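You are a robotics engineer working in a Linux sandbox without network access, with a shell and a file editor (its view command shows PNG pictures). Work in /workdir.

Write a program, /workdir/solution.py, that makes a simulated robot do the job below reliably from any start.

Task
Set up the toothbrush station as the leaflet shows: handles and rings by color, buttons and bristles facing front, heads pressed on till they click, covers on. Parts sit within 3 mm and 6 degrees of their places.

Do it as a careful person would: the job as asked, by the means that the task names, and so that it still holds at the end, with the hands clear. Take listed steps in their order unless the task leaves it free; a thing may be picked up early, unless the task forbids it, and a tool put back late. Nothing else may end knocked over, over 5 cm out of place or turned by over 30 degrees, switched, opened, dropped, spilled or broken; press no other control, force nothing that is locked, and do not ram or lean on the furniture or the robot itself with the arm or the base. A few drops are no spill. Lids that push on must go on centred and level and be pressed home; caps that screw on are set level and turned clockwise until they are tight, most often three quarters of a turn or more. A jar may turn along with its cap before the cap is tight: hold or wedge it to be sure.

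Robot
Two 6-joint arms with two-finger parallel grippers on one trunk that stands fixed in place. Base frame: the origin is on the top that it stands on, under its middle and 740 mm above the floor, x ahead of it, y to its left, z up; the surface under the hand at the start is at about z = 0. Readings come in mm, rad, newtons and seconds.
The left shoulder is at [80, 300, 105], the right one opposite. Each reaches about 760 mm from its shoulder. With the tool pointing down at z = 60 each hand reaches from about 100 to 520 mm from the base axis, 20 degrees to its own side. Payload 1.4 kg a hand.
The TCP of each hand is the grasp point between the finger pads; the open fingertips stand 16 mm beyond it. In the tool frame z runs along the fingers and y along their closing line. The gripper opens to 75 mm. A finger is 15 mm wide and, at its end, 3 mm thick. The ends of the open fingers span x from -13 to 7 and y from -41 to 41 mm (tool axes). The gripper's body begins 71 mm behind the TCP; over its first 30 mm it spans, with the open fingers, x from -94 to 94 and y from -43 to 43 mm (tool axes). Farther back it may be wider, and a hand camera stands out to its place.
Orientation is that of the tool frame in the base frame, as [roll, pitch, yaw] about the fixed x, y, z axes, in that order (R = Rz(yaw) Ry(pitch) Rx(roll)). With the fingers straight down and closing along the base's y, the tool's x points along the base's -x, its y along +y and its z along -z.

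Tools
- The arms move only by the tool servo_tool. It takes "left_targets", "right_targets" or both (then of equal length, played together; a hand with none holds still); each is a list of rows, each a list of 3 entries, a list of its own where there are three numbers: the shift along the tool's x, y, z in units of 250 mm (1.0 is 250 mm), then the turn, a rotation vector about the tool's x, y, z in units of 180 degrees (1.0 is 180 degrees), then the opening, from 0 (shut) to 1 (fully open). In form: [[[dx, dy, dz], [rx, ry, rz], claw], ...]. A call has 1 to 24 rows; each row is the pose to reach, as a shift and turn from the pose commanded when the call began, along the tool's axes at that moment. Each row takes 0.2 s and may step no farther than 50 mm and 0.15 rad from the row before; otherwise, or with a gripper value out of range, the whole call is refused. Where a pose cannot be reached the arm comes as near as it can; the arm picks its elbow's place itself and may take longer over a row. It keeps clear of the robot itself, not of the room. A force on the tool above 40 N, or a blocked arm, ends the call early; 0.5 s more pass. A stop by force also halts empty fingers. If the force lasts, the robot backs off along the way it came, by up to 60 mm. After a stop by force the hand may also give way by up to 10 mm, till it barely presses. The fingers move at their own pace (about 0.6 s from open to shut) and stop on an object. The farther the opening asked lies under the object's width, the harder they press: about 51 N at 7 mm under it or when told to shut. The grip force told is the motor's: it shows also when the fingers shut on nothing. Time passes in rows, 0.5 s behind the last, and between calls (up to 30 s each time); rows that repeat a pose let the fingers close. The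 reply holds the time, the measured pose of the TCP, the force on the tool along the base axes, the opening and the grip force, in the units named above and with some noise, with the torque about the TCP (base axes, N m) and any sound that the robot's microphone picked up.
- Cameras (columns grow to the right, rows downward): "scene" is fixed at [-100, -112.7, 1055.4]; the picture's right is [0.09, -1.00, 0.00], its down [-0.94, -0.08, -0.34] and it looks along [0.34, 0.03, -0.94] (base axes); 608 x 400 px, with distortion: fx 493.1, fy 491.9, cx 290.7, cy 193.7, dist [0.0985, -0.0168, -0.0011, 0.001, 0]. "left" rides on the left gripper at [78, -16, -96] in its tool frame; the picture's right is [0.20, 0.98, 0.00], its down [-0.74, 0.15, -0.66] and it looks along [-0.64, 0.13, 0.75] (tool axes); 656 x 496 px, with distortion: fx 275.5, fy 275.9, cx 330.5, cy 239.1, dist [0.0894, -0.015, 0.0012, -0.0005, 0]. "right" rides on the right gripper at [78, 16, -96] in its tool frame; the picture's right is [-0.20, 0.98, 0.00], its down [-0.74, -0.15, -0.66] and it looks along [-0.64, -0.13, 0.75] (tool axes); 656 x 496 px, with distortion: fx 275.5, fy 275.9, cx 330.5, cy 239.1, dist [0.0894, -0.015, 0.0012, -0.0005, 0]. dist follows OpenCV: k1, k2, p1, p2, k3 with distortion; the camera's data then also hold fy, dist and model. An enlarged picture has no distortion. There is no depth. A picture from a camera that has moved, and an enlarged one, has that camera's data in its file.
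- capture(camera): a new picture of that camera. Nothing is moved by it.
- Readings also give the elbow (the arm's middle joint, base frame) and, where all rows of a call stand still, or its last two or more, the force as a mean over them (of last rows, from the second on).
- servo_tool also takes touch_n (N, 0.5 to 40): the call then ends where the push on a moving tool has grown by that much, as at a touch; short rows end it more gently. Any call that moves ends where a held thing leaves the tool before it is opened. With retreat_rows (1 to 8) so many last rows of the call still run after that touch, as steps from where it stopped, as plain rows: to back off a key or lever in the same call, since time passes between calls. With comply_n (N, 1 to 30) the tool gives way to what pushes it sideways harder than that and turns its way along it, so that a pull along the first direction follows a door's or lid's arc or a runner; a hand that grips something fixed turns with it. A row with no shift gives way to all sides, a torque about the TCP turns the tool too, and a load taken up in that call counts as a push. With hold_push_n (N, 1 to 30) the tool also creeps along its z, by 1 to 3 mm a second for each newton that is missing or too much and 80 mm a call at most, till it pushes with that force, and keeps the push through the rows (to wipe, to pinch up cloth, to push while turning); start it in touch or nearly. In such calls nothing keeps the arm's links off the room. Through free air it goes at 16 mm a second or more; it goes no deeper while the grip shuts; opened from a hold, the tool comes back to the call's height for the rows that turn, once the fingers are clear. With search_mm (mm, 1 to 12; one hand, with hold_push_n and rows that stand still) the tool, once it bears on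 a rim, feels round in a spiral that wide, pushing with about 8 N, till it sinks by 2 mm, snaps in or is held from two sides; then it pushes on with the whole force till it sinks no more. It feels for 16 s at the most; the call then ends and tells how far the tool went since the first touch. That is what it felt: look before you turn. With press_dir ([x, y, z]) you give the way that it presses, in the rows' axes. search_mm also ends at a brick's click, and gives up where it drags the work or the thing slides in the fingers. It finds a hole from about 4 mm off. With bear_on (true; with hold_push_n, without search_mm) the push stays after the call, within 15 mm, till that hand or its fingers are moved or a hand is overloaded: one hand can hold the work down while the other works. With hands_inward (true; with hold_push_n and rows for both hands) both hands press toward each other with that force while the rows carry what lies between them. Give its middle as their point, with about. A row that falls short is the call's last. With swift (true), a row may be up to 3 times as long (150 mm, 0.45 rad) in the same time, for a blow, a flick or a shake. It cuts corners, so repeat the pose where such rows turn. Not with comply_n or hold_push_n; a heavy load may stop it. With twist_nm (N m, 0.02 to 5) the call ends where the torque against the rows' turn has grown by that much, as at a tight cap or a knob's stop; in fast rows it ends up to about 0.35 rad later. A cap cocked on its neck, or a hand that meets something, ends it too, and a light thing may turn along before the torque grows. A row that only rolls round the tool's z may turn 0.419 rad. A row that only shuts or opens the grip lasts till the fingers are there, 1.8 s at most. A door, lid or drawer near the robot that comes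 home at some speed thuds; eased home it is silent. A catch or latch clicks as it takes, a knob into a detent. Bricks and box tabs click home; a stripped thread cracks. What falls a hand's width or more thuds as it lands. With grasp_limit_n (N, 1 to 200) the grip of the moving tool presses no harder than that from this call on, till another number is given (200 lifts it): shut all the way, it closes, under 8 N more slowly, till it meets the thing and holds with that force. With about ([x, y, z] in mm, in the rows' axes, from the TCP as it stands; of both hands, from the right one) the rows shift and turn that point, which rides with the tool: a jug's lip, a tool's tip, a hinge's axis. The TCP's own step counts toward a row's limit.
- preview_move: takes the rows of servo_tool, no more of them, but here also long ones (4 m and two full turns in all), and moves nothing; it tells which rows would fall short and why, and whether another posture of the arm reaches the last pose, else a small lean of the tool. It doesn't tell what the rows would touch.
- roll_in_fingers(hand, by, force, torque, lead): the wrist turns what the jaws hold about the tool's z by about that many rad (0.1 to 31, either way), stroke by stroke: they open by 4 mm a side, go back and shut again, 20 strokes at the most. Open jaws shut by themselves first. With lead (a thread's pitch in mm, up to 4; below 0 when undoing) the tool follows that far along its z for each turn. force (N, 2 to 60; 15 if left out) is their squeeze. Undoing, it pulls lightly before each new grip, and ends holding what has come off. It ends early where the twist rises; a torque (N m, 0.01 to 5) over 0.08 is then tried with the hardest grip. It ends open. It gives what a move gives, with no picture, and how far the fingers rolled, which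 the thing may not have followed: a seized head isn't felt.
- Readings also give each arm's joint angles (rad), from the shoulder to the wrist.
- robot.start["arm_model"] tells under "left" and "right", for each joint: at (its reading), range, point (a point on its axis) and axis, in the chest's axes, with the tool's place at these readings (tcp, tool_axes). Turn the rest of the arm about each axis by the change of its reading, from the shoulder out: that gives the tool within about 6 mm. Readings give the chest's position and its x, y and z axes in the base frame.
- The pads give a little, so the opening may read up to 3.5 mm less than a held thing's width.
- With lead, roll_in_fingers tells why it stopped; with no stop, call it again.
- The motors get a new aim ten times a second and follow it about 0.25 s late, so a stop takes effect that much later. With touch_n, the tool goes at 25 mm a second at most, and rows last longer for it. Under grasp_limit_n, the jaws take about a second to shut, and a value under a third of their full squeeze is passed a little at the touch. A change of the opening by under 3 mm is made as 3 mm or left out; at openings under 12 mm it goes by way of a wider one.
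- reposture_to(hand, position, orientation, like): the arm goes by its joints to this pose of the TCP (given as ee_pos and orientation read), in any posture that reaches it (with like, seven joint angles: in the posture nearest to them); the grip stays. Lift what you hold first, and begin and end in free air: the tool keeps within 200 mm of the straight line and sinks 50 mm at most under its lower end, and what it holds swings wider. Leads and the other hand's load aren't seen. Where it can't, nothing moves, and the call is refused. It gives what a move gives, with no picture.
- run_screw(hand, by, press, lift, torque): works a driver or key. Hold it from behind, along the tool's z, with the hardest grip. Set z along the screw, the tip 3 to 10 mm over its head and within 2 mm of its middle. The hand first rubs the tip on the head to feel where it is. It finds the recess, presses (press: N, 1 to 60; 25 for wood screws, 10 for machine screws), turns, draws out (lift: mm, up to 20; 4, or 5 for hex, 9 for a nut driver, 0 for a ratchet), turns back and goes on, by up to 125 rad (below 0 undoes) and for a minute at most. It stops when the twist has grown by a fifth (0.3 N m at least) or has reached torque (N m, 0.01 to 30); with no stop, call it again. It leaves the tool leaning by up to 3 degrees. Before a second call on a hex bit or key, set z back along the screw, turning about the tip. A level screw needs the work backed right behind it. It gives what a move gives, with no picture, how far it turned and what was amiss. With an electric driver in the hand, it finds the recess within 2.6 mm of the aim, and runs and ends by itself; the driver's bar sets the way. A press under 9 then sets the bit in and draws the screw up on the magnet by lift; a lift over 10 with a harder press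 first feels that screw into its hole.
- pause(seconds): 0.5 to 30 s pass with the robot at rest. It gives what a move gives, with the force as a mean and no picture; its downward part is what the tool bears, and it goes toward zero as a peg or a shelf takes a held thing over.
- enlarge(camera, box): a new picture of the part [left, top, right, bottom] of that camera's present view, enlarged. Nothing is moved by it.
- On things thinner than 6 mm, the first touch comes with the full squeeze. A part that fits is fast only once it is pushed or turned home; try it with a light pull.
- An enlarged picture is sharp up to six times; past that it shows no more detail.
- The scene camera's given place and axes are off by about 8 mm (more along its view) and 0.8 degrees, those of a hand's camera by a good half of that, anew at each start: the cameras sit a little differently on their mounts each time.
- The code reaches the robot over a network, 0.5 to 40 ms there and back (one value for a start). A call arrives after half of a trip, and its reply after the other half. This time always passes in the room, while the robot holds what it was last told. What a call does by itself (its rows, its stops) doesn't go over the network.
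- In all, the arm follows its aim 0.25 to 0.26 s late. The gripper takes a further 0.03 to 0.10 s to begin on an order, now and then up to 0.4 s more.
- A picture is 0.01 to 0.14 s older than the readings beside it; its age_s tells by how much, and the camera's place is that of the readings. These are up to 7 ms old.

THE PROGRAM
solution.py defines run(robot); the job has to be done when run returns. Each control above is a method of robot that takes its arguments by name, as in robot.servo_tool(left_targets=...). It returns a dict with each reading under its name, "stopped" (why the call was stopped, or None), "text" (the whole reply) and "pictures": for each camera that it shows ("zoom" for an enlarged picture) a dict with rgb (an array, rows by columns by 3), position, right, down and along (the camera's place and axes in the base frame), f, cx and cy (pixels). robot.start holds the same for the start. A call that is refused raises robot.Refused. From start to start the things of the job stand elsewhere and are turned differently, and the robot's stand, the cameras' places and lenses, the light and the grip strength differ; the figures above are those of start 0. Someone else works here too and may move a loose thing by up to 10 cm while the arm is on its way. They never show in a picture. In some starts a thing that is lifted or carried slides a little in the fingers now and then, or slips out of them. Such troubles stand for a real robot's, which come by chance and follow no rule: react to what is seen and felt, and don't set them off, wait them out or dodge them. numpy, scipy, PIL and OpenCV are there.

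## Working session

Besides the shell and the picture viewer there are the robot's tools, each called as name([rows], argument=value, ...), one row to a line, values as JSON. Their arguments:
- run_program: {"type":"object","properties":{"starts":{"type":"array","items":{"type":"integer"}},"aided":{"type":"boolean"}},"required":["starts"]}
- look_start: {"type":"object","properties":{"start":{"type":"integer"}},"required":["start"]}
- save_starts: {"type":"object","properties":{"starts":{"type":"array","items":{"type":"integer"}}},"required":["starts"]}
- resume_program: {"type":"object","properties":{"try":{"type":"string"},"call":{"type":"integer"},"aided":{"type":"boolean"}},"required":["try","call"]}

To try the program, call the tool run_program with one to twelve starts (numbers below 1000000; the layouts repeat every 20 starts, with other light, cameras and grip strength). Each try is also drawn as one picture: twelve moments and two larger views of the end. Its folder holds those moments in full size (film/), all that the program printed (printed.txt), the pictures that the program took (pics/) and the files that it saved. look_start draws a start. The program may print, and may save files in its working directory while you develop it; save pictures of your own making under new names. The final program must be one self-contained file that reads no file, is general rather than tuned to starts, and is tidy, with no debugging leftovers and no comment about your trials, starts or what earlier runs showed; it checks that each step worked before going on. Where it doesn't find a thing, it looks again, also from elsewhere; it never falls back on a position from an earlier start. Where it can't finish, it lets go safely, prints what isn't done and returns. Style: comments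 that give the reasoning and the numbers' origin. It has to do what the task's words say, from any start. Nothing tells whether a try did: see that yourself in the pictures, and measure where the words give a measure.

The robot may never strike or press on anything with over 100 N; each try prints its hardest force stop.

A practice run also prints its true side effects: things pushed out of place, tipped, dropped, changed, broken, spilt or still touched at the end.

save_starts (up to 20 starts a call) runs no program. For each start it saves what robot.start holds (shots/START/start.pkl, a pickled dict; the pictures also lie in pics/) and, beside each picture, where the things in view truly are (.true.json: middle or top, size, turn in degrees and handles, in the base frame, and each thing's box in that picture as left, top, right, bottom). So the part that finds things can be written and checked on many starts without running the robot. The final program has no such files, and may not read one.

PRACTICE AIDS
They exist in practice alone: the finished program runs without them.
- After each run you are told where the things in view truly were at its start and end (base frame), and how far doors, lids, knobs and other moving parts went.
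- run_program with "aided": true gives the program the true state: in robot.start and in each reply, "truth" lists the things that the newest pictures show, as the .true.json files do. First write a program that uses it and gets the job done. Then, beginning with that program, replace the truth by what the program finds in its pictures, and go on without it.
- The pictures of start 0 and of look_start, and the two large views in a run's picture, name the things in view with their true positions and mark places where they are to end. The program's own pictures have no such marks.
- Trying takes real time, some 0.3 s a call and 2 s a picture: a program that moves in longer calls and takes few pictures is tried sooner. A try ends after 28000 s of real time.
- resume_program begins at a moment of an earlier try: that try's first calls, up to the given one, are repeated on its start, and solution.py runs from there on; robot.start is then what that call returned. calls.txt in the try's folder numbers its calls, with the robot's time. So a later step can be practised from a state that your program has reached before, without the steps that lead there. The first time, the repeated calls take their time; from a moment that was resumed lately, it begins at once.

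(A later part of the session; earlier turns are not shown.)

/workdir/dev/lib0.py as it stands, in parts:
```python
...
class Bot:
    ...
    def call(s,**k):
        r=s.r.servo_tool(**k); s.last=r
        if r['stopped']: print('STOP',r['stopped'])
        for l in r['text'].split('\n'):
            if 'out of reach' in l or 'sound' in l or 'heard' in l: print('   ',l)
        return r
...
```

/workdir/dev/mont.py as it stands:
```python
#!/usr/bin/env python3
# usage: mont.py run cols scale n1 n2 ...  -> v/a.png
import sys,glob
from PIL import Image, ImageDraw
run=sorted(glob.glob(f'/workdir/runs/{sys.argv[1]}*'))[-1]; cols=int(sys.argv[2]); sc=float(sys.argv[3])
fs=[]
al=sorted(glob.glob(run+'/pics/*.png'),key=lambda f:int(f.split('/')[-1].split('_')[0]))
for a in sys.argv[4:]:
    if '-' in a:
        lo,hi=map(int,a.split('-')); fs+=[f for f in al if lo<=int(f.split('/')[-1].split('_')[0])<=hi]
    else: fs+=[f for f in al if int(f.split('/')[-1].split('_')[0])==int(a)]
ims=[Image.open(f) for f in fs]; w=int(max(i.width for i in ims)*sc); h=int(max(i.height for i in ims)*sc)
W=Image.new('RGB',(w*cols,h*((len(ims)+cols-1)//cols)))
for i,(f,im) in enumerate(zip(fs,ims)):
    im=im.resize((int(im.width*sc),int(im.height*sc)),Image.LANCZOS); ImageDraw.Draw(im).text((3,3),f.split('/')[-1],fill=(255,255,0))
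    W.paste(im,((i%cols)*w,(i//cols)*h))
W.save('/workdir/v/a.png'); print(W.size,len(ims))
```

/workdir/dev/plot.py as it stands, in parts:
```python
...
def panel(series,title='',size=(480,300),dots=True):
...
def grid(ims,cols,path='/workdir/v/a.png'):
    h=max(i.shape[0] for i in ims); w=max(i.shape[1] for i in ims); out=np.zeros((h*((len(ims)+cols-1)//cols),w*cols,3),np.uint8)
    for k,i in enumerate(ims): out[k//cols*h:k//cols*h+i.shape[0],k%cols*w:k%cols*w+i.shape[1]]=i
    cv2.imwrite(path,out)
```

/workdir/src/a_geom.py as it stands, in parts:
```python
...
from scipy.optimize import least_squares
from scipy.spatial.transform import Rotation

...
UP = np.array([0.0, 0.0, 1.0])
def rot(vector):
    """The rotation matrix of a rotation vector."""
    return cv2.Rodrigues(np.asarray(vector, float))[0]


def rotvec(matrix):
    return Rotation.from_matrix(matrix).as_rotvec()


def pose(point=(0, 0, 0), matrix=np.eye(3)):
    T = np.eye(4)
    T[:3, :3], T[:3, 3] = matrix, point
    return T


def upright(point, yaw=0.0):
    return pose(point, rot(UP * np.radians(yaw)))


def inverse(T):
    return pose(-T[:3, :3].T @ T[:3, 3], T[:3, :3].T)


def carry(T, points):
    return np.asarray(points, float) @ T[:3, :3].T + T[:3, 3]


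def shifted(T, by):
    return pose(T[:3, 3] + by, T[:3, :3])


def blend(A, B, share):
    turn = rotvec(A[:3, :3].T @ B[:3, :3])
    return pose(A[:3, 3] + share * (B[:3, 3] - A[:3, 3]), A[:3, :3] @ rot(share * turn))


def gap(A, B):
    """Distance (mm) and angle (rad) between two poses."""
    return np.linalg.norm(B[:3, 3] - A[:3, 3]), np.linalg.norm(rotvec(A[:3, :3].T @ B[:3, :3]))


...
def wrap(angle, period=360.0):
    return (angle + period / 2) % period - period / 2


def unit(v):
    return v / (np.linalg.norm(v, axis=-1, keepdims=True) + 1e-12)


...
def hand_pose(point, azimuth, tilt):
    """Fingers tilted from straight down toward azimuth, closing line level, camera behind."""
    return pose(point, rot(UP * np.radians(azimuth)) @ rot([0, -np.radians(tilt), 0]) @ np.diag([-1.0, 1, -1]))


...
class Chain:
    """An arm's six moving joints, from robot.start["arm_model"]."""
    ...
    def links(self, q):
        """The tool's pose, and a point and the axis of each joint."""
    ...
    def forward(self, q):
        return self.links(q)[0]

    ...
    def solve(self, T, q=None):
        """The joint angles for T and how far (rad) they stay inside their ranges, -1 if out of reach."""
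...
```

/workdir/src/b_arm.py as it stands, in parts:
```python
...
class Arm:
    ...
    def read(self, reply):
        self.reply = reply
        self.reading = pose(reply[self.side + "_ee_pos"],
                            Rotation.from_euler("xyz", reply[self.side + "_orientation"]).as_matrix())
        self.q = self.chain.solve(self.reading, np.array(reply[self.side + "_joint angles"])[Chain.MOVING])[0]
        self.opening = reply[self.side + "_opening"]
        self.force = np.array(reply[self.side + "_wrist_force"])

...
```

View /workdir/v/a.png

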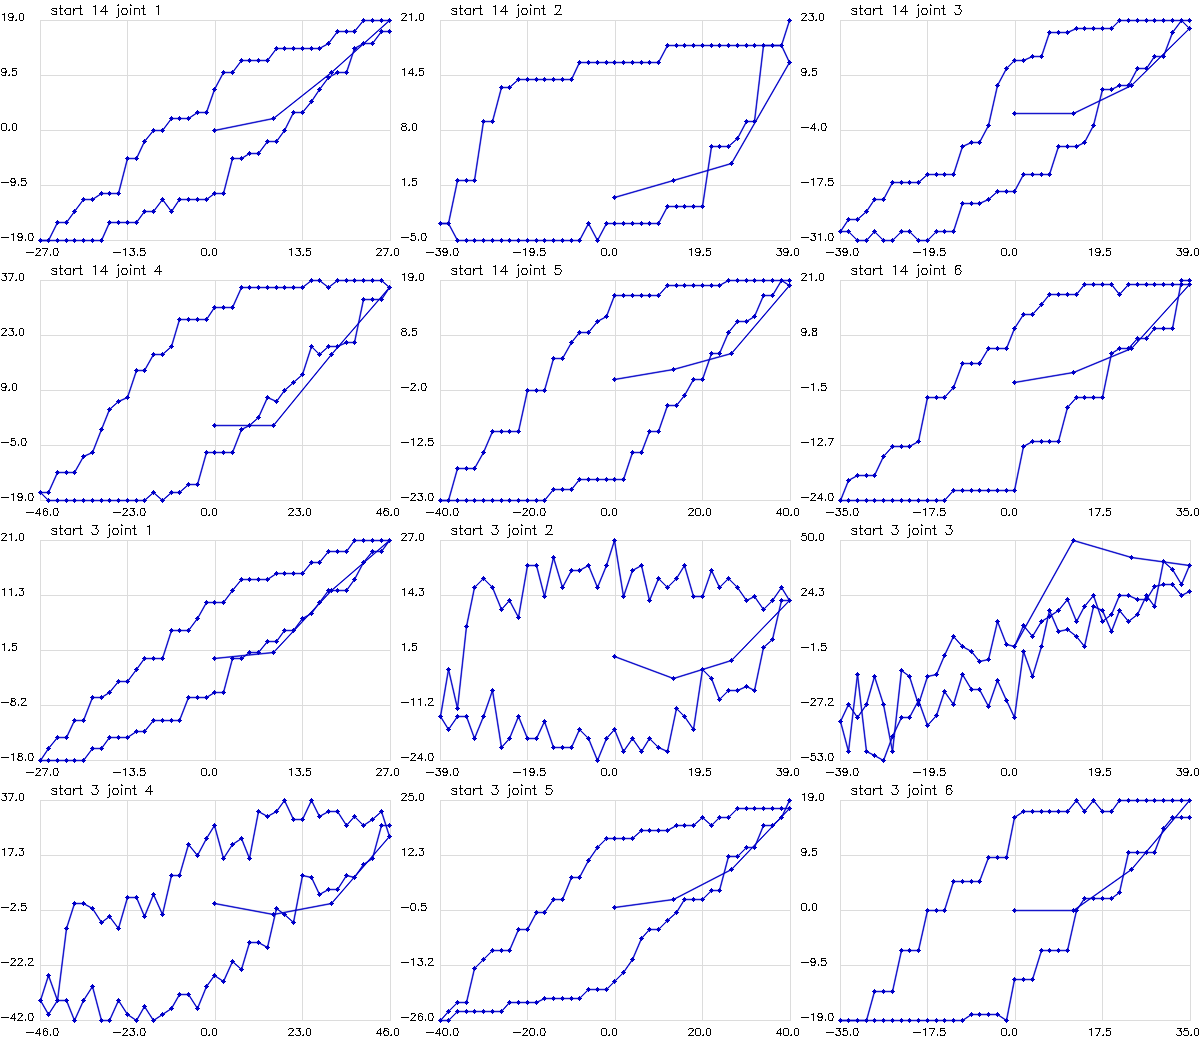

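```bash
cd /workdir
python - <<'EOF'
import sys,pickle,json; sys.path.insert(0,'dev')
from vis0 import *
# colour statistics of things in the saved scene/hand pictures
ims=[]
for s in range(0,20,2):
    st=pickle.load(open(f'shots/{s}/start.pkl','rb')); ims.append(cv2.resize(np.asarray(st['pictures']['left' if s%4 else 'right']['rgb'])[...,::-1],(328,248),interpolation=cv2.INTER_AREA))
from plot import grid
grid(ims,5)
print(st['pictures']['left'].keys(), st.keys())
EOF
```

```text
dict_keys(['position', 'right', 'down', 'along', 'f', 'cx', 'cy', 'fy', 'dist', 'model', 'age_s', 'rgb']) dict_keys(['stopped', 'text', 'clock', 'left_ee_pos', 'left_orientation', 'left_wrist_force', 'left_moment', 'left_opening', 'left_gripper_force', 'left_joint angles', 'left_elbow', 'right_ee_pos', 'right_orientation', 'right_wrist_force', 'right_moment', 'right_opening', 'right_gripper_force', 'right_joint angles', 'right_elbow', 'chest position', 'chest axes', 'pictures', 'arm_model'])
```

View /workdir/v/a.png

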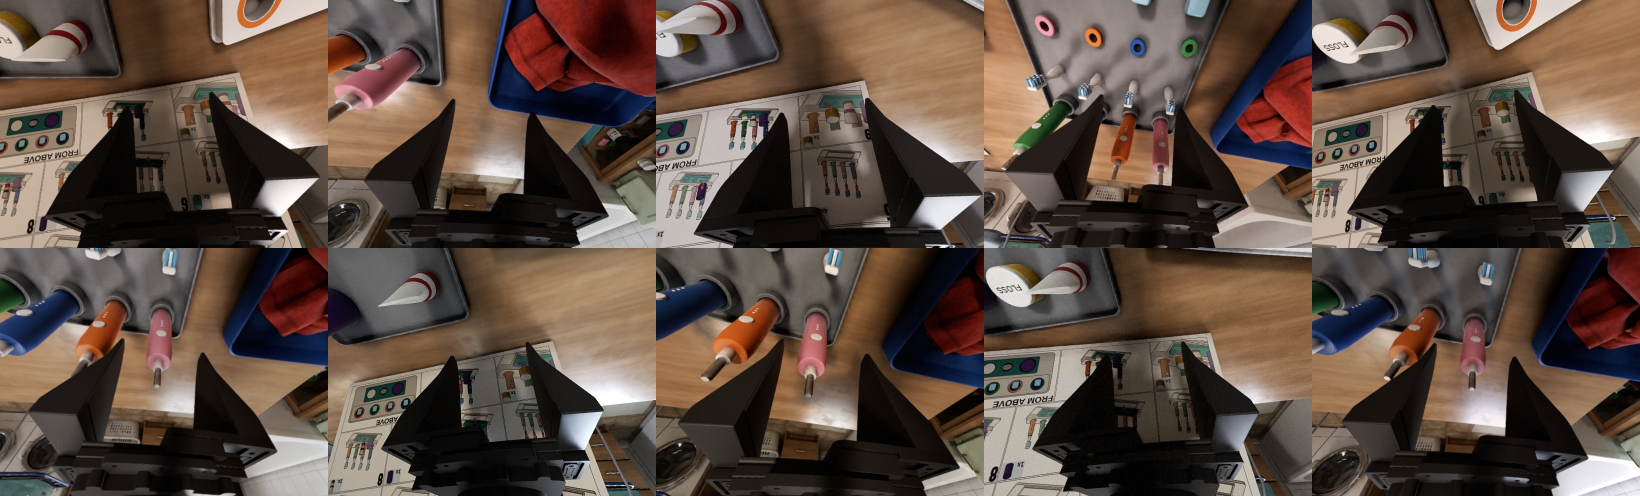

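```bash
cd /workdir && python - <<'EOF'
import sys,pickle; sys.path.insert(0,'dev')
import numpy as np
np.set_printoptions(precision=2,suppress=True,linewidth=200)
exec(open('src/a_geom.py').read())
for s in (14,3):
    start,data=pickle.load(open(f'runs/009_start{s}/data.pkl','rb'))
    ch=Chain(start['arm_model']['left'],np.array(start['chest position']))
    tau=[];lead=[]
    for qc,_,r,_ in data:
        q=np.array(r['left_joint angles'])[Chain.MOVING]; T,P,A=ch.links(q)
        J=np.hstack([np.cross(A,T[:3,3]-P)/1000,A]); tau.append(J@np.r_[r['left_wrist_force'],r['left_moment']]); lead.append(qc-q)
    tau=np.array(tau);lead=np.array(lead)
    for j in range(6):
        a=np.polyfit(lead[:,j],tau[:,j],1); print(s,j+1,'kp',round(-a[0],1),'zero at mrad',round(-a[1]/a[0]*1000,1),'res',np.std(np.polyval(a,lead[:,j])-tau[:,j]).round(3))
    print(data[10][2]['text'][:900])
    print(ch.points,ch.axes,ch.tool)
EOF
```

```text
14 1 kp 26.1 zero at mrad 0.8 res 0.216
14 2 kp 22.7 zero at mrad -0.5 res 0.429
14 3 kp 45.2 zero at mrad -0.6 res 0.57
14 4 kp 11.5 zero at mrad 0.3 res 0.488
14 5 kp -2.4 zero at mrad -1.7 res 0.092
14 6 kp 6.5 zero at mrad 1.0 res 0.045
clock: 17.2
left_ee_pos: [294.5, -24.9, 142.1]
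left_orientation: [-3.119, 0.262, 1.839]
left_wrist_force: [0.3, 0.9, 0.9]
left_moment: [-0.04, 0.05, -0.02]
left_opening: 74.9
left_gripper_force: 0.1
left_joint angles: [0.935, 0.454, 0.0, 1.185, 1.265, 1.457, -0.354]
left_elbow: [139.9, 191.1, 341.9]
right_ee_pos: [246.8, -376.8, 169.0]
right_orientation: [3.133, 0.166, 2.791]
right_wrist_force: [2.4, -0.4, 2.4]
right_moment: [-0.01, -0.04, -0.07]
right_opening: 74.9
right_gripper_force: 0.1
right_joint angles: [-0.393, -0.234, 0.0, 1.84, 1.37, 1.555, -0.044]
right_elbow: [22.0, -284.1, 362.0]
left joints allow a turn about the tool's z of: [1.745, -2.443]
chest position: [0.1, 0.1, 104.8]
chest axes: [[1.0, 0.0, 0.0], [0.0, 1.0, 0.0], [0.0, 0.0, 1.0]]
[[ 60.1 300.1  63.9]
 [ 80.1 299.8 104.8]
 [190.8 298.5 344.5]
 [443.  295.5 348.6]
 [482.5 295.  274.6]
 [443.  294.7 239.3]] [[ 0.    0.   -1.  ]
 [ 0.01  1.    0.  ]
 [ 0.01  1.    0.  ]
 [ 0.01  1.    0.  ]
 [ 1.   -0.01  0.  ]
 [ 0.    0.02  1.  ]] [[ -1.    -0.01  -0.   398.9 ]
 [ -0.01   1.    -0.02 291.7 ]
 [  0.    -0.02  -1.   108.4 ]
 [  0.     0.     0.     1.  ]]
3 1 kp 24.3 zero at mrad -1.6 res 0.262
3 2 kp 5.1 zero at mrad 17.4 res 0.736
3 3 kp -30.2 zero at mrad -14.4 res 0.906
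3 4 kp -11.1 zero at mrad 3.6 res 0.989
3 5 kp -1.7 zero at mrad -1.9 res 0.087
3 6 kp 3.3 zero at mrad -0.4 res 0.048
clock: 17.8
left_ee_pos: [297.2, -150.1, 78.8]
left_orientation: [3.141, 0.288, 1.829]
left_wrist_force: [-2.3, 4.1, -1.4]
left_moment: [-0.01, 0.01, -0.03]
left_opening: 75.0
left_gripper_force: 0.2
left_joint angles: [1.084, 1.002, 0.0, 0.508, 1.349, 1.506, -0.22]
left_elbow: [173.0, 86.1, 247.0]
right_ee_pos: [248.1, -380.0, 170.7]
right_orientation: [3.137, 0.171, 2.791]
right_wrist_force: [1.8, -0.7, 1.3]
right_moment: [-0.08, -0.05, -0.04]
right_opening: 75.0
right_gripper_force: 0.1
right_joint angles: [-0.403, -0.229, 0.0, 1.827, 1.372, 1.557, -0.052]
right_elbow: [23.1, -284.2, 362.1]
left joints allow a turn about the tool's z of: [1.745, -2.269]
chest position: [-0.1, -0.1, 105.1]
chest axes: [[1.0, 0.0, 0.0], [0.0, 1.0, 0.0], [0.0, 0.0, 1.0]]
[[ 59.9 299.9  64.2]
 [ 79.9 299.7 105.1]
 [190.7 298.4 344.8]
 [442.6 295.6 356.1]
 [482.5 295.2 282.3]
 [443.1 295.  246.8]] [[ 0.    0.   -1.  ]
 [ 0.01  1.    0.  ]
 [ 0.01  1.    0.  ]
 [ 0.01  1.    0.  ]
 [ 1.   -0.01  0.  ]
 [-0.    0.02  1.  ]] [[ -1.    -0.01   0.   399.7 ]
 [ -0.01   1.    -0.02 292.4 ]
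 [ -0.    -0.02  -1.   115.6 ]
 [  0.     0.     0.     1.  ]]
```

```bash
cd /workdir && sed -i 's/^from scipy.spatial.transform import Rotation/from scipy.spatial import ConvexHull\nfrom scipy.spatial.transform import Rotation/' src/a_geom.py && cat > src/b_vision.py <<'EOF'


# ----------------------------------------------------------------------------------------------
# Seeing. A thing is a set of convex pieces, and its pose is found by laying their outlines on
# the edges in pictures.
# ----------------------------------------------------------------------------------------------
# Hue (middle, half width; degrees) and the range of saturation of each paint.
PAINTS = {
    "blue": (220, 17, 0.50, 1.1), "pink": (345, 20, 0.20, 0.72), "green": (118, 38, 0.33, 1.1),
    "orange": (20, 13, 0.70, 1.1), "sky": (195, 25, 0.13, 0.72), "tuft": (200, 14, 0.45, 1.1),
    "teal": (172, 16, 0.45, 1.1), "purple": (275, 25, 0.35, 1.1), "yellow": (43, 10, 0.62, 1.1),
    "red": (355, 12, 0.62, 1.1), "white": (0, 999, -1.0, 0.36),
}


def ramp(x, width):
    return np.clip(x / width + 0.5, 0, 1)


def likeness(rgb, paint):
    """How well colours (0 to 1, last axis r, g, b) match a paint, from 0 to 1."""
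    if paint == "black":
        return ramp(0.25 - rgb.max(-1), 0.2)
    hsv = cv2.cvtColor(rgb.reshape(-1, 1, 3), cv2.COLOR_RGB2HSV).reshape(rgb.shape)
    hue, width, low, high = PAINTS[paint]
    return (ramp(width - np.abs(wrap(hsv[..., 0] - hue)), 8) * ramp(hsv[..., 1] - low, 0.1)
            * ramp(high - hsv[..., 1], 0.1) * ramp(hsv[..., 2] - 0.06, 0.06))


class Piece:
    """A convex solid, or a flat patch seen from the side of its normal.

    The paint lies inside the outline, or outside it for a hole. Without paint it only hides."""

    def __init__(self, corners, paint=None, normal=None, hole=False):
        self.corners, self.paint, self.normal, self.hole = np.asarray(corners, float), paint, normal, hole
        self.planes = None
        if normal is None:
            self.planes = np.unique(ConvexHull(self.corners).equations.round(4), axis=0)

    def hides(self, eye, points):
        """Which lines of sight from the eye to the points pass through the solid."""
        start = self.planes[:, :3] @ eye + self.planes[:, 3]
        slope = (points - eye) @ self.planes[:, :3].T
        cut = -start / np.where(np.abs(slope) < 1e-9, 1e-9, slope)
        enters = np.where(slope < 0, cut, 0).max(1)
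        return enters < np.where(slope < 0, 1, cut).min(1, initial=1) - 0.002


def circle(radius, height, at=(0, 0), count=48):
    angle = np.linspace(0, 2 * np.pi, count, endpoint=False)
    return np.c_[at[0] + radius * np.cos(angle), at[1] + radius * np.sin(angle), np.full(count, height)]


def lathe(*profile, at=(0, 0), count=48):
    """The corners of a round body with the given (height, diameter) pairs."""
    return np.vstack([circle(diameter / 2, height, at, count) for height, diameter in profile])


def slab(size, heights, radius=0.0, at=(0, 0)):
    """The corners of a box with rounded upright edges."""
    rim = circle(radius + 1e-3, 0, count=16) @ rot(UP * 1e-3).T
    rim[:, :2] += np.sign(rim[:, :2]) * (np.array(size) / 2 - radius) + at
    return np.vstack([rim + UP * height for height in heights])


class Thing:
    def __init__(self, pieces, where):
        self.pieces, self.pose = pieces, where


class Picture:
    def __init__(self, shot, camera, hand=()):
        """camera is the camera's true pose; hand lists the things that ride in front of it."""
        self.pose, self.hand = camera, list(hand)
        self.levels = [np.asarray(shot["rgb"], np.float32) / 255]
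        self.size = np.array(self.levels[0].shape[1::-1])
        self.focal = np.array([shot["f"], shot.get("fy", shot["f"])])
        self.middle, self.lens = np.array([shot["cx"], shot["cy"]]), shot.get("dist")
        self.maps = {}

    @property
    def eye(self):
        return self.pose[:3, 3]

    def pixels(self, local):
        """Projects points given in the camera's frame."""
        x, y = np.moveaxis(local[..., :2] / np.maximum(local[..., 2:], 1.0), -1, 0)
        if self.lens is not None:
            k1, k2, p1, p2 = self.lens[:4]
            r2 = np.minimum(x * x + y * y, 3.0)  # past the picture's corners the polynomial folds back
            gain = 1 + k1 * r2 + k2 * r2 * r2
            x, y = (x * gain + 2 * p1 * x * y + p2 * (r2 + 2 * x * x),
                    y * gain + p1 * (r2 + 2 * y * y) + 2 * p2 * x * y)
        return np.stack([x, y], -1) * self.focal + self.middle

    def project(self, points):
        return self.pixels(carry(inverse(self.pose), points))

    def shows(self, pixels, margin=2):
        return ((pixels > margin) & (pixels < self.size - 1 - margin)).all(-1)

    def sample(self, pixels, stride=1.0):
        """Colours at the pixels, smoothed to suit samples that lie stride pixels apart."""
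        level = int(np.clip(np.log2(max(stride, 1.0)) + 0.3, 0, 4))
        while len(self.levels) <= level:
            self.levels.append(cv2.pyrDown(self.levels[-1]))
        flat = (pixels / 2 ** level).astype(np.float32).reshape(len(pixels), -1, 2)
        colours = cv2.remap(self.levels[level], flat, None, cv2.INTER_LINEAR, borderMode=cv2.BORDER_REPLICATE)
        return colours.reshape(pixels.shape[:-1] + (3,))

    def painted(self, pixels, paint):
        """The likeness to a paint at the pixels; NaN outside the picture."""
        if paint not in self.maps:
            self.maps[paint] = likeness(cv2.GaussianBlur(self.levels[0], (0, 0), 0.8), paint)
        u = np.clip(np.rint(pixels), 0, self.size - 1).astype(int)
        return np.where(self.shows(pixels, 0), self.maps[paint][u[..., 1], u[..., 0]], np.nan)

    def hidden(self, points, things, but=None):
        covered = np.zeros(len(points), bool)
        for thing in list(things) + self.hand:
            back = inverse(thing.pose)
            for piece in thing.pieces:
                if piece.planes is not None and (thing, piece) != but:
                    covered |= piece.hides(carry(back, self.eye), carry(back, points))
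        return covered

    def outline(self, thing, piece, others=()):
        """Visible points on a piece's outline (base frame), and its outward normals in the picture."""
        to_camera = inverse(self.pose) @ thing.pose
        local = carry(to_camera, piece.corners)
        averted = piece.normal is not None and (to_camera[:3, :3] @ piece.normal) @ unit(local[0]) > -0.12
        if averted or local[:, 2].min() < 10:
            return np.zeros((0, 3)), np.zeros((0, 2))
        ring = local[cv2.convexHull((1000 * local[:, :2] / local[:, 2:]).astype(np.float32),
                                    returnPoints=False)[:, 0]]
        ring = np.vstack([ring, ring[:1]])
        # Samples are spread by the length that the outline has across the line of sight.
        run = np.r_[0, np.cumsum(np.linalg.norm(np.diff(unit(ring), axis=0), axis=1))]
        count = int(np.clip(run[-1] * self.focal[0] / 5, 16, 110))
        spots = (np.arange(count) + 0.5) / count * run[-1]
        here, ahead = (np.stack([np.interp(spots + extra, run, ring[:, i]) for i in range(3)], 1)
                       for extra in (0, 1e-4))
        pixels = self.pixels(here)
        along = unit(self.pixels(ahead) - pixels)
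        points = carry(self.pose, here)
        keep = self.shows(pixels, 3)
        keep[keep] = ~self.hidden(points[keep], [thing] + [t for t in others if t is not thing], (thing, piece))
        return points[keep], np.c_[along[:, 1], -along[:, 0]][keep] * (-1 if piece.hole else 1)

    def edges(self, points, normals, paint, reach):
        """Searches reach mm to both sides of the points for the edge of the paint.

        Returns the edges' pixels and a weight from 0 (none found) to 1."""
        pixels = self.project(points)
        scale = self.focal[0] / np.median(carry(inverse(self.pose), points)[:, 2])
        stride = max(0.6, reach * scale / 12)
        steps = np.arange(-17, 18) * stride
        line = pixels[:, None] + steps[:, None] * normals[:, None]
        side = max(stride, 1.2) * np.c_[normals[:, 1], -normals[:, 0]][:, None]
        colours = sum(self.sample(line + k * side, stride) for k in (-1, 0, 1)) / 3
        # Square roots keep a step in the shade as telling as one in the light.
        roots = np.sqrt(colours)
        change = roots[:, 2:] - roots[:, :-2]
        tint = change - change.mean(-1, keepdims=True)
        contrast = np.linalg.norm(change + 1.5 * tint, axis=-1)[:, 3:-3]
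        match = likeness(colours, paint)
        inner, outer = np.maximum(match[:, :-8], match[:, 1:-7]), match[:, 8:]
        score = contrast * inner * (1 - (0.3 if paint in ("white", "black") else 0.8) * outer)
        score *= self.shows(line[:, 4:-4], 1) * np.exp(-0.5 * (steps[4:-4] / max(reach * scale, 2.0)) ** 2)
        peak = (contrast[:, 1:-1] >= contrast[:, :-2]) & (contrast[:, 1:-1] > contrast[:, 2:])
        best = (score[:, 1:-1] * peak).argmax(1)
        rows = np.arange(len(points))
        a, b, c = (contrast[rows, best + i] for i in range(3))
        offset = steps[5:-5][best] + stride * np.clip(0.5 * (c - a) / (2 * b - a - c + 1e-9), -0.5, 0.5)
        weight = np.clip((score[:, 1:-1] * peak)[rows, best] / (0.02 * min(stride, 1.5)) - 0.7, 0, 1)
        return pixels + offset[:, None] * normals, weight

    def support(self, thing, others=(), paints=None):
        """The share of the thing's visible outline that lies on a fitting edge, and its sample count."""
        found = []
        for piece in thing.pieces:
            if piece.paint and (paints is None or piece.paint in paints):
                points, normals = self.outline(thing, piece, others)
                if len(points):
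                    pixels, weight = self.edges(points, normals, piece.paint, 1.0)
                    allowed = 1.0 + 0.3 * self.focal[0] / np.linalg.norm(points - self.eye, axis=1)
                    found += list(weight * (np.linalg.norm(pixels - self.project(points), axis=1) < allowed))
        return (float(np.mean(found)) if len(found) >= 10 else 0.0), len(found)


class Freedom:
    """Lets things or pictures move together in a fit, about a pivot, with these standard
    deviations along (mm) and round (degrees) the base axes."""

    def __init__(self, members, shift, turn, pivot=None):
        self.members = members if isinstance(members, list) else [members]
        self.spread = np.r_[np.ones(3) * shift, np.ones(3) * np.radians(turn)]
        self.pivot = np.array(self.members[0].pose[:3, 3] if pivot is None else pivot)
        self.moved = np.zeros(6)

    def move(self, step):
        motion = pose(self.pivot + step[:3], rot(step[3:])) @ pose(-self.pivot)
        for member in self.members:
            member.pose = motion @ member.pose
        self.pivot = self.pivot + step[:3]
        self.moved += step


def fit(sights, freedoms, reaches=(5, 3, 1.5, 0.8), others=()):
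    """Moves the freedoms till the things of the (picture, thing) pairs lie on their edges.

    Each round searches a shorter reach (mm). Returns each freedom's remaining standard deviations."""
    things = list({id(t): t for t in [thing for _, thing in sights] + list(others)}.values())
    spread = np.concatenate([freedom.spread for freedom in freedoms])
    size = len(spread)
    information = np.diag(spread ** -2)
    for reach in reaches:
        rows, misses, weights, swells = [], [], [], []
        for picture, thing in sights:
            for piece in thing.pieces:
                points, normals = picture.outline(thing, piece, things) if piece.paint else ((), ())
                if not len(points):
                    continue
                found, weight = picture.edges(points, normals, piece.paint, reach)
                pixels = picture.project(points)
                slope = np.stack([((picture.project(points + 0.01 * axis) - pixels) * normals).sum(1) / 0.01
                                  for axis in np.eye(3)], 1)
                scale = np.linalg.norm(slope, axis=1)
                slope /= scale[:, None]
                row = np.zeros((len(points), size))
                for i, freedom in enumerate(freedoms):
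                    sign = sum((m is thing) - (m is picture) for m in freedom.members)
                    row[:, 6 * i:6 * i + 6] = sign * np.c_[slope, np.cross(points - freedom.pivot, slope)]
                rows.append(row)
                misses.append(((found - pixels) * normals).sum(1) / scale)
                # Neighbouring samples err alike, so each counts as if it were a pixel and 0.25 mm off.
                weights.append(weight / (0.25 + 1.0 / scale) ** 2)
                swells.append(np.full(len(points), len(swells)))
        if not rows:
            break
        # Blur and facets make each outline a little fatter or thinner: one more unknown per piece.
        A = np.hstack([np.vstack(rows), np.eye(len(swells))[np.concatenate(swells)]])
        miss, weight = np.concatenate(misses), np.concatenate(weights)
        prior = np.r_[spread, np.full(len(swells), 0.06)] ** -2
        moved = np.r_[np.concatenate([freedom.moved for freedom in freedoms]), np.zeros(len(swells))]
        step = np.zeros(len(prior))
        for tolerance in reach * np.array([0.8, 0.5, 0.3, 0.2, 0.2]):
            trust = weight / (1 + ((miss - A @ step) / tolerance) ** 2) ** 2
            information = A.T @ (A * trust[:, None]) + np.diag(prior)
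            step = np.linalg.solve(information, A.T @ (trust * miss) - prior * moved)
        for i, freedom in enumerate(freedoms):
            freedom.move(step[6 * i:6 * i + 6])
    return np.sqrt(np.diag(np.linalg.inv(information))[:size]).reshape(-1, 6) * np.repeat([1, 180 / np.pi], 3)
EOF
git mv 2>/dev/null; mv src/b_arm.py src/d_arm.py
cat > src/c_shapes.py <<'EOF'


# ----------------------------------------------------------------------------------------------
# The things, as measured in enlarged pictures. Each has its origin under its middle, z up, and
# its front toward -y.
# ----------------------------------------------------------------------------------------------
COLOURS = ["blue", "pink", "green", "orange"]  # the leaflet's order, left to right from the front
BAR_TOP = 36.0
SOCKETS = {colour: np.array([(i - 1.5) * 64, 38.0, BAR_TOP]) for i, colour in enumerate(COLOURS)}
FRONT = np.array([0.0, -1.0, 0.0])
STATION = [Piece(circle(radius, BAR_TOP, SOCKETS[colour]), colour, UP, hole)
           for colour in COLOURS for radius, hole in ((19.9, False), (14.5, True))]


def front_disc(diameter, height, out):
    return circle(diameter / 2, out, (0, height), 24)[:, [0, 2, 1]] * [1, -1, 1]


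HANDLES = {colour: [Piece(lathe((0, 25.5), (100, 25.5), (112, 22)), colour),
                    Piece(lathe((112, 9), (121, 9), count=24), "white"),
                    Piece(lathe((121, 5.6), (137, 5.6), (139, 3.4), count=24), "white"),
                    Piece(front_disc(10, 82, 14.2), "white", FRONT)] for colour in COLOURS}
RINGS = {colour: [Piece(lathe((0, 21.5), (8, 21.5), (9, 19.5)), colour),
                  Piece(circle(5, 9), colour, UP, hole=True)] for colour in COLOURS}
COVER = [Piece(slab((20, 23), (0, 30), 3), "sky")]
EOF
cat > src/d_arm.py <<'EOF'


# ----------------------------------------------------------------------------------------------
# Moving an arm and looking with its camera
# ----------------------------------------------------------------------------------------------
def camera_pose(shot):
    axes = np.array([shot["right"], shot["down"], shot["along"]]).T
    return pose(shot["position"], Rotation.from_matrix(axes).as_matrix())


class Arm:
    """One arm, driven by poses of where its tool truly is.

    Two things part a command from the true pose. Friction: a joint stops once its command leads
    it by less than a dead band, so each joint is commanded that much ahead. Encoder offsets: they
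    are measured with the hand's camera and added to the readings.
    """
    # Dead bands (rad) backward and forward: command minus reading at the end of slow ramps.
    DEAD_BAND = np.array([[-8, -24, -17, -22, -17, -15], [7, 19, 15, 16, 18, 14]]) / 1000
    # A joint breaks loose in steps of 2 to 8 mrad, so it is left alone within half of one.
    LEAST_STEP = np.array([1.3, 1.8, 2.0, 3.0, 3.5, 5.0]) / 1000

    def __init__(self, robot, side):
        self.robot, self.side = robot, side
        self.chain = Chain(robot.start["arm_model"][side], np.array(robot.start["chest position"]))
        self.band = self.DEAD_BAND.copy()
        self.offsets = np.zeros(6)
        self.claw = 1.0
        self.read(robot.start)
        self.command = self.reading
        self.lens = Picture(robot.start["pictures"][side], None)
        self.given_mount = inverse(self.reading) @ camera_pose(robot.start["pictures"][side])
        self.mount = self.given_mount

    def read(self, reply):
        self.reply = reply
        self.reading = pose(reply[self.side + "_ee_pos"],
                            Rotation.from_euler("xyz", reply[self.side + "_orientation"]).as_matrix())
        self.q = np.array(reply[self.side + "_joint angles"])[Chain.MOVING]
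        self.opening = reply[self.side + "_opening"]
        self.force = np.array(reply[self.side + "_wrist_force"])

    @property
    def tool(self):
        return self.chain.forward(self.q + self.offsets)

    def joints_for(self, T, near=None):
        """The motor angles that truly put the tool at T, and their margin to the joints' ends."""
        q, margin = self.chain.solve(T, None if near is None else near + self.offsets)
        q = q - self.offsets
        if margin > -1:
            margin = min((q - self.chain.limits[:, 0]).min(), (self.chain.limits[:, 1] - q).min())
        return q, margin

    def send(self, commands, **options):
        """Plays commanded poses as the rows of one call."""
        back = inverse(self.command)
        rows = [[list((back @ T)[:3, 3] / 250), list(rotvec((back @ T)[:3, :3]) / np.pi), self.claw]
                for T in commands]
        reply = self.robot.servo_tool(**{self.side + "_targets": rows}, **options)
        self.read(reply)
        # After a stop the robot takes the measured pose as its command.
        self.command = self.reading if reply["stopped"] else commands[-1]
        return reply["stopped"]

    def drive(self, aims, hold=1, **options):
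        """Commands a list of joint angles as they are. Returns why it stopped, or None."""
        commands = []
        for aim in aims:
            goal = self.chain.forward(np.clip(aim, self.chain.limits[:, 0] + 0.004, self.chain.limits[:, 1] - 0.004))
            before = commands[-1] if commands else self.command
            distance, angle = gap(before, goal)
            parts = int(max(distance / 48, angle / 0.145)) + 1
            commands += [blend(before, goal, (i + 1) / parts) for i in range(parts)]
        commands += commands[-1:] * hold
        for i in range(0, len(commands), 24):
            stopped = self.send(commands[i:i + 24], **options)
            if stopped:
                return stopped
        return None

    @property
    def aim(self):
        return self.chain.solve(self.command, self.q)[0]

    def follow(self, path, free=True, **options):
        """Runs through a list of motor angles, each joint commanded ahead by its dead band.

        In free air the dead bands, which change with posture and load, are learnt on the way."""
        aim, last, way, aims = self.aim, self.q, np.zeros(6), []
        for q in path:
            moving = (np.abs(q - last) > self.LEAST_STEP) | ((q - last) * way > 0)
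            way = np.where(moving, np.sign(q - last), way)
            aim = np.where(moving, q + np.where(way > 0, self.band[1], self.band[0]), aim)
            last = np.where(moving, q, last)
            aims.append(aim)
        stopped = self.drive(aims, **options)
        if free and not stopped:
            for side, used in enumerate((way < 0, way > 0)):
                learnt = self.band[side] + 0.6 * np.clip(last - self.q, -0.012, 0.012)
                self.band[side] = np.where(used, learnt, self.band[side])
        return stopped

    def move(self, *goals, step=35.0, opening=None, **options):
        """Straight lines through the goals, step mm a row. Returns why it stopped, or None."""
        if opening is not None:
            self.claw = float(np.clip(opening / 75, 0, 1))
        path, before, q = [], self.tool, self.q
        for goal in goals:
            distance, angle = gap(before, goal)
            rows = int(max(distance / step, angle / min(0.12, step / 150))) + 1
            for i in range(rows):
                q, margin = self.joints_for(blend(before, goal, (i + 1) / rows), q)
                if margin < -0.05:
                    raise Trouble("the %s arm can't reach %s" % (self.side, goal[:3, 3].round()))
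                path.append(q)
            before = goal
        return self.follow(path, **options)

    def grip(self, opening, **options):
        """Moves only the fingers."""
        self.claw = float(np.clip(opening / 75, 0, 1))
        self.send([self.command] * 2, **options)

    def look(self, around=None):
        """A picture from the hand's camera, enlarged to just show the points if there are any."""
        camera = self.tool @ self.mount
        if around is None:
            shot = self.robot.capture(camera=self.side)["pictures"][self.side]
        else:
            size = self.lens.size
            pixels = np.clip(self.lens.pixels(carry(inverse(camera), around)), 0, size)
            low, high = pixels.min(0), pixels.max(0)
            half = size / 2 * np.clip(((high - low) / size).max(), 1 / 6, 1)
            middle = np.clip((low + high) / 2, half, size - half)
            box = [int(v) for v in np.r_[middle - half, middle + half]]
            shot = self.robot.enlarge(camera=self.side, box=box)["pictures"]["zoom"]
            # An enlarged picture's axes are turned toward its middle.
            turn = (self.reading @ self.given_mount)[:3, :3].T @ camera_pose(shot)[:3, :3]
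            camera = camera @ pose(matrix=turn)
        self.shot = shot
        return Picture(shot, camera)
EOF
cat >> src/a_geom.py <<'EOF'


class Trouble(Exception):
    """A step can't go on as planned."""
EOF
python - <<'EOF'
import pickle,numpy as np
np.set_printoptions(precision=4,suppress=True,linewidth=200)
start,data,trace=pickle.load(open('/workdir/runs/007_start14/data.pkl','rb'))
for h,rd,pic,tr in data[:6]:
    print(h,{k:(np.round(v,4) if k not in('rgb','model') else '') for k,v in pic.items()})
EOF
```

```text
right {'position': array([ 350.1, -141.6,  122.4]), 'right': array([-0.9724,  0.173 ,  0.1561]), 'down': array([ 0.1575, -0.0061,  0.9875]), 'along': array([ 0.1718,  0.9849, -0.0214]), 'f': np.float64(275.5), 'cx': np.float64(330.5), 'cy': np.float64(239.1), 'fy': np.float64(275.9), 'dist': array([ 0.0894, -0.015 ,  0.0012, -0.0005,  0.    ]), 'model': '', 'age_s': np.float64(0.098), 'rgb': ''}
right {'position': array([ 350.5, -141.3,  122.3]), 'right': array([-0.9731,  0.1705,  0.1551]), 'down': array([ 0.156 , -0.0087,  0.9877]), 'along': array([ 0.1697,  0.9853, -0.0181]), 'f': np.float64(618.7), 'cx': np.float64(368.5), 'cy': np.float64(349.0), 'age_s': np.float64(0.084), 'rgb': ''}
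right {'position': array([ 351.3, -140.5,  122.5]), 'right': array([-0.9741,  0.1664,  0.1531]), 'down': array([ 0.153 , -0.0136,  0.9882]), 'along': array([ 0.1665,  0.986 , -0.0121]), 'f': np.float64(1512.9), 'cx': np.float64(384.7), 'cy': np.float64(194.3), 'age_s': np.float64(0.091), 'rgb': ''}
right {'position': array([ 351.4, -140.3,  122.5]), 'right': array([-0.9744,  0.1655,  0.1526]), 'down': array([ 0.1523, -0.0146,  0.9883]), 'along': array([ 0.1658,  0.9861, -0.011 ]), 'f': np.float64(1514.8), 'cx': np.float64(433.8), 'cy': np.float64(523.3), 'age_s': np.float64(0.101), 'rgb': ''}
right {'position': array([ 351.7, -139.9,  122.3]), 'right': array([-0.9748,  0.1637,  0.1515]), 'down': array([ 0.1509, -0.0161,  0.9884]), 'along': array([ 0.1642,  0.9864, -0.0089]), 'f': np.float64(1079.4), 'cx': np.float64(154.2), 'cy': np.float64(628.8), 'age_s': np.float64(0.087), 'rgb': ''}
right {'position': array([ 234.8, -133. ,   97. ]), 'right': array([-0.9801,  0.1229,  0.1561]), 'down': array([0.1744, 0.1565, 0.9722]), 'along': array([ 0.0951,  0.98  , -0.1748]), 'f': np.float64(275.5), 'cx': np.float64(330.5), 'cy': np.float64(239.1), 'fy': np.float64(275.9), 'dist': array([ 0.0894, -0.015 ,  0.0012, -0.0005,  0.    ]), 'model': '', 'age_s': np.float64(0.101), 'rgb': ''}
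```

```bash
cd /workdir && python - <<'EOF'
s=open('src/d_arm.py').read()
s=s.replace("inverse(self.reading) @ camera_pose(robot.start","inverse(self.tool) @ camera_pose(robot.start")
a=s.index("        camera = self.tool @ self.mount\n"); 
s=s[:a]+'''        if around is None:
            shot = self.robot.capture(camera=self.side)["pictures"][self.side]
        else:
            size = self.lens.size
            pixels = np.clip(self.lens.pixels(carry(inverse(self.tool @ self.mount), around)), 0, size)
            low, high = pixels.min(0), pixels.max(0)
            half = size / 2 * np.clip(((high - low) / size).max(), 1 / 6, 1)
            middle = np.clip((low + high) / 2, half, size - half)
            box = [int(v) for v in np.r_[middle - half, middle + half]]
            shot = self.robot.enlarge(camera=self.side, box=box)["pictures"]["zoom"]
        # The arm creeps a little at rest, and the picture brings the newest reading with it.
        self.q = self.chain.solve(camera_pose(shot) @ inverse(self.given_mount), self.q)[0]
        return Picture(shot, self.tool @ self.mount)
'''
open('src/d_arm.py','w').write(s)
EOF
cat > dev/env.py <<'EOF'
# loads the sources into the caller's globals:  exec(open('/workdir/dev/env.py').read())
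import sys,time,pickle,glob,os
sys.path.insert(0,'/workdir/dev')
for _f in sorted(glob.glob('/workdir/src/*.py')): exec(compile(open(_f).read(),_f,'exec'))
np.set_printoptions(precision=2,suppress=True,linewidth=200)
def log(*a):
    with open('log.txt','a') as f: print(*a,file=f)
def truth(reply,name):
    return [t for t in reply['truth'] if name in t['name']]
def draw(pic,things,scale=1.0,color=(0,255,255),im=None):
    if im is None: im=(pic.levels[0][...,::-1]*255).astype(np.uint8).copy()
    for t in things:
        for p in t.pieces:
            X,_=pic.outline(t,p,things)
            if len(X):
                for u in pic.project(X): cv2.circle(im,(int(u[0]*8),int(u[1]*8)),8,color,-1,16,3)
    return im if scale==1 else cv2.resize(im,None,fx=scale,fy=scale,interpolation=cv2.INTER_AREA)
EOF
cat > solution.py <<'EOF'
exec(open('/workdir/dev/env.py').read())
def run(robot):
    L=Arm(robot,'left'); R=Arm(robot,'right'); data=[]
    st=robot.start['truth'][0]; S=upright(st['centre'],st['yaw']); g=carry(S,[0,38,18])
    L.move(hand_pose(L.tool[:3,3]+[0,0,70],0,18)); R.move(hand_pose([250,-380,170],-20,10))
    T=hand_pose([300,-20,170],-70,25)
    L.move(hand_pose([330,100,210],-40,25),T)
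    def watch(tag,T):
        q=L.joints_for(T,L.q)[0]; log(tag,'lead',(L.aim-L.q)*1000,'err',(L.q-q)*1000)
        for s in (0.5,1,3):
            L.read(robot.pause(seconds=s)); log('    ',s,(L.q-q)*1000)
    watch('long',T)
    rng=np.random.default_rng(0)
    for i in range(4):
        T1=shifted(T,np.r_[rng.uniform(-8,8,2),-8*i]); L.move(T1,step=5); watch('short',T1)
        if i%2: L.drive([L.q]); watch('relaxed',T1)
    # stiffness: press shut fingers on the bar
    L.move(hand_pose(g+[0,0,60],-70,25),opening=0); L.move(hand_pose(g+[0,0,30],-70,25),step=5)
    a0=L.aim; T0=L.command
    for d in range(4,64,4):
        stop=L.send([shifted(T0,[0,0,-d])]*2); log('press',d,L.tool[:3,3],L.force,(L.aim-L.q)*1000,L.q,stop)
        if stop or abs(L.force[2])>25: break
    L.move(hand_pose(g+[0,0,90],-70,25),opening=75)
    # side views of the left fingers
    T=hand_pose([300,10,150],0,25); L.move(shifted(T,[0,0,20]),T)
    R.move(hand_pose([300,-200,200],60,45),hand_pose([300,-110,170],80,45))
    for o in (75,0):
        L.grip(o)
        data.append((L.tool,L.opening,R.tool,R.look()))
        data.append((L.tool,L.opening,R.tool,R.look(carry(L.tool,[[10,-o/2,25],[-25,-o/2,-15]]))))
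        for s in (-1,1): data.append((L.tool,L.opening,R.tool,L.look(carry(L.tool,[[15,s*o/2-15,30],[-5,s*o/2+15,0]]))))
EOF
```

```text
(no output)
```

run_program(starts=[14], aided=true)

```text
start 14: the program ran to its end; ended at 83 s after 59 calls; force stops 0; side effects: none; picture: runs/010_start14/film.png
truly, at the start (base frame, mm): toothbrush station middle [312.0, -68.0, 18.0], turned 9.0 degrees; drip insert middle [239.0, -430.0, 12.0], turned -89.0 degrees; rinsing tumbler middle [337.0, -494.0, 40.0], turned -89.0 degrees; travel toothpaste middle [334.0, -358.0, 47.0], turned -89.0 degrees; floss pot middle [336.0, -424.0, 21.0], turned -89.0 degrees; blue brush handle middle [403.0, 160.0, 74.0], turned -90.0 degrees; blue name ring middle [282.0, 220.0, 9.0], turned -90.0 degrees; bristle cover middle [225.0, 280.0, 19.0], turned -90.0 degrees; pink brush handle middle [403.0, 280.0, 74.0], turned -90.0 degrees; pink name ring middle [282.0, 100.0, 9.0], turned -90.0 degrees; bristle cover middle [225.0, 220.0, 19.0], turned -90.0 degrees; green brush handle middle [403.0, 100.0, 74.0], turned -90.0 degrees; green name ring middle [282.0, 280.0, 9.0], turned -90.0 degrees; bristle cover middle [225.0, 160.0, 19.0], turned -90.0 degrees; orange brush handle middle [403.0, 220.0, 74.0], turned -90.0 degrees; orange name ring middle [270.0, 180.0, 9.0], turned -62.0 degrees
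truly, at the end (base frame, mm): toothbrush station middle [260.0, -62.0, 18.0], turned 11.0 degrees; drip insert middle [239.0, -430.0, 12.0], turned -89.0 degrees; rinsing tumbler middle [337.0, -494.0, 40.0], turned -89.0 degrees; travel toothpaste middle [334.0, -358.0, 47.0], turned -89.0 degrees; floss pot middle [336.0, -424.0, 21.0], turned -89.0 degrees; blue brush handle middle [403.0, 160.0, 74.0], turned -90.0 degrees; blue name ring middle [282.0, 220.0, 9.0], turned -90.0 degrees; bristle cover middle [225.0, 280.0, 19.0], turned -90.0 degrees; pink brush handle middle [403.0, 280.0, 74.0], turned -90.0 degrees; pink name ring middle [282.0, 100.0, 9.0], turned -90.0 degrees; bristle cover middle [225.0, 220.0, 19.0], turned -90.0 degrees; green brush handle middle [403.0, 100.0, 74.0], turned -90.0 degrees; green name ring middle [282.0, 280.0, 9.0], turned -90.0 degrees; bristle cover middle [225.0, 160.0, 19.0], turned -90.0 degrees; orange brush handle middle [403.0, 220.0, 74.0], turned -90.0 degrees; orange name ring middle [270.0, 180.0, 9.0], turned -62.0 degrees
```

```bash
cd /workdir && cat runs/010*/log.txt; python dev/mont.py 010 4 0.6 1-200
```

```text
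long lead [  2.37  17.5  -24.35 -21.97 -21.58 -21.69] err [ 4.09  1.55  7.32 -0.53  4.53  6.71]
     0.5 [ 4.09  1.55  7.32 -0.53  4.53  3.71]
     1 [ 4.09  1.55  5.32 -0.53  4.53  3.71]
     3 [ 4.09  1.55  4.32 -0.53  4.53  3.71]
short lead [ -4.63  21.38 -21.95  20.74 -15.72 -11.69] err [-3.39 -3.31  0.63 -4.81 -4.05 -4.66]
     0.5 [-3.39 -3.31  0.63 -4.81 -4.05 -4.66]
     1 [-4.39 -3.31  0.63 -4.81 -4.05 -4.66]
     3 [-4.39 -3.31 -0.37 -4.81 -6.05 -4.66]
short lead [  9.23 -28.8   14.58 -18.54  21.32  15.98] err [-5.22 10.44  2.82 -3.64 -2.93 -1.39]
     0.5 [-5.22 10.44  2.82 -5.64 -2.93 -1.39]
     1 [-5.22  8.44  4.82 -5.64 -2.93 -1.39]
     3 [-3.22  8.44  4.82 -5.64 -2.93 -0.39]
relaxed lead [ 2.   -2.02 -1.99 -0.    3.99  1.01] err [-5.22 10.44  6.82 -5.64 -6.93 -1.39]
     0.5 [-5.22 10.44  6.82 -5.64 -6.93 -1.39]
     1 [-5.22 10.44  6.82 -5.64 -6.93 -1.39]
     3 [-5.22 10.44  6.82 -5.64 -4.93 -1.39]
short lead [ -6.82 -31.13  18.43 -25.8  -15.69 -16.79] err [ 0.85  6.52 -2.72  5.78 -1.64 -2.23]
     0.5 [ 0.85  4.52 -2.72  3.78 -3.64 -2.23]
     1 [ 0.85  4.52 -2.72  3.78 -3.64 -2.23]
     3 [-1.15  4.52 -0.72  3.78 -3.64 -4.23]
short lead [ 13.26 -31.21  23.21 -28.77  23.61  16.71] err [-6.11  2.72 -5.9   5.3  -3.46 -1.28]
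     0.5 [-4.11  2.72 -3.9   4.3  -3.46  0.72]
     1 [-2.11  2.72 -3.9   4.3  -3.46  0.72]
     3 [-2.11  2.72 -1.9   4.3  -3.46  0.72]
relaxed lead [ 2.   -0.01 -0.99  4.    2.    1.99] err [-4.11  2.7  -0.88  0.3  -5.46 -1.28]
     0.5 [-4.11  2.7  -0.88  0.3  -5.46 -1.28]
     1 [-4.11  2.7  -0.88  0.3  -5.46 -1.28]
     3 [-2.11  2.7  -0.88  0.3  -5.46 -1.28]
press 4 [307.66 -30.28  64.58] [ 0.5 -0.3  2.2] [ -4.1   23.4   17.38 -24.69  19.46  14.63] [ 0.91  0.33  1.7   0.69  1.44 -0.28] None
press 8 [307.89 -30.58  59.92] [0.3 0.1 2.4] [ -4.1   20.36  19.36 -25.63  19.46  14.63] [ 0.91  0.34  1.71  0.67  1.44 -0.28] None
press 12 [307.98 -30.69  56.43] [-0.4 -0.8  1.6] [ -4.1   22.53  18.09 -24.53  19.46  14.63] [ 0.91  0.34  1.72  0.66  1.44 -0.28] None
press 16 [308.2  -30.98  54.85] [-1.   0.3  7.9] [ -4.1   24.92  24.57 -32.4   19.46  14.63] [ 0.91  0.34  1.72  0.65  1.44 -0.28] None
press 20 [308.16 -30.99  54.85] [-0.2  1.5  9.1] [ -4.1   29.52  34.8  -47.23  19.46  13.63] [ 0.91  0.34  1.72  0.65  1.44 -0.28] None
press 24 [308.37 -31.4   54.97] [-1.2 -0.1 11.5] [ -4.1   34.33  44.79 -60.03  19.46  11.63] [ 0.91  0.34  1.72  0.65  1.44 -0.28] None
press 28 [308.31 -31.33  55.03] [-0.3  0.9 14. ] [ -4.1   41.35  51.54 -71.8   19.46  11.63] [ 0.91  0.34  1.73  0.65  1.44 -0.28] None
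press 32 [308.37 -31.54  55.02] [-0.1  1.2 15.2] [ -4.1   50.57  54.04 -77.53  19.46   9.63] [ 0.91  0.33  1.73  0.64  1.44 -0.28] None
press 36 [308.15 -31.32  54.5 ] [-2.   2.1 17.1] [ -4.1   59.01  56.31 -85.23  19.46   8.63] [ 0.91  0.33  1.74  0.63  1.44 -0.28] None
press 40 [308.01 -31.14  54.07] [-2.   3.2 18.3] [ -4.1   66.65  60.34 -94.9   19.46   8.63] [ 0.91  0.33  1.75  0.62  1.44 -0.28] None
press 44 [308.03 -31.3   53.67] [-3.7  4.1 20.5] [  -4.1    75.5    62.13 -100.54   19.46    6.63] [ 0.91  0.33  1.75  0.62  1.44 -0.28] None
press 48 [308.07 -31.35  53.55] [-3.5  4.3 22.9] [  -4.1    83.55   66.68 -110.15   19.46    6.63] [ 0.91  0.32  1.76  0.61  1.44 -0.28] None
press 52 [307.82 -31.18  53.43] [-4.   4.9 24. ] [  -4.1    93.8    67.9  -117.62   19.46    4.63] [ 0.91  0.32  1.76  0.6   1.44 -0.27] None
press 56 [307.71 -31.03  53.39] [-5.3  5.5 25.8] [  -4.1   103.27   70.94 -127.12   19.46    4.63] [ 0.91  0.32  1.77  0.6   1.44 -0.27] None
(1572, 602) 8
```

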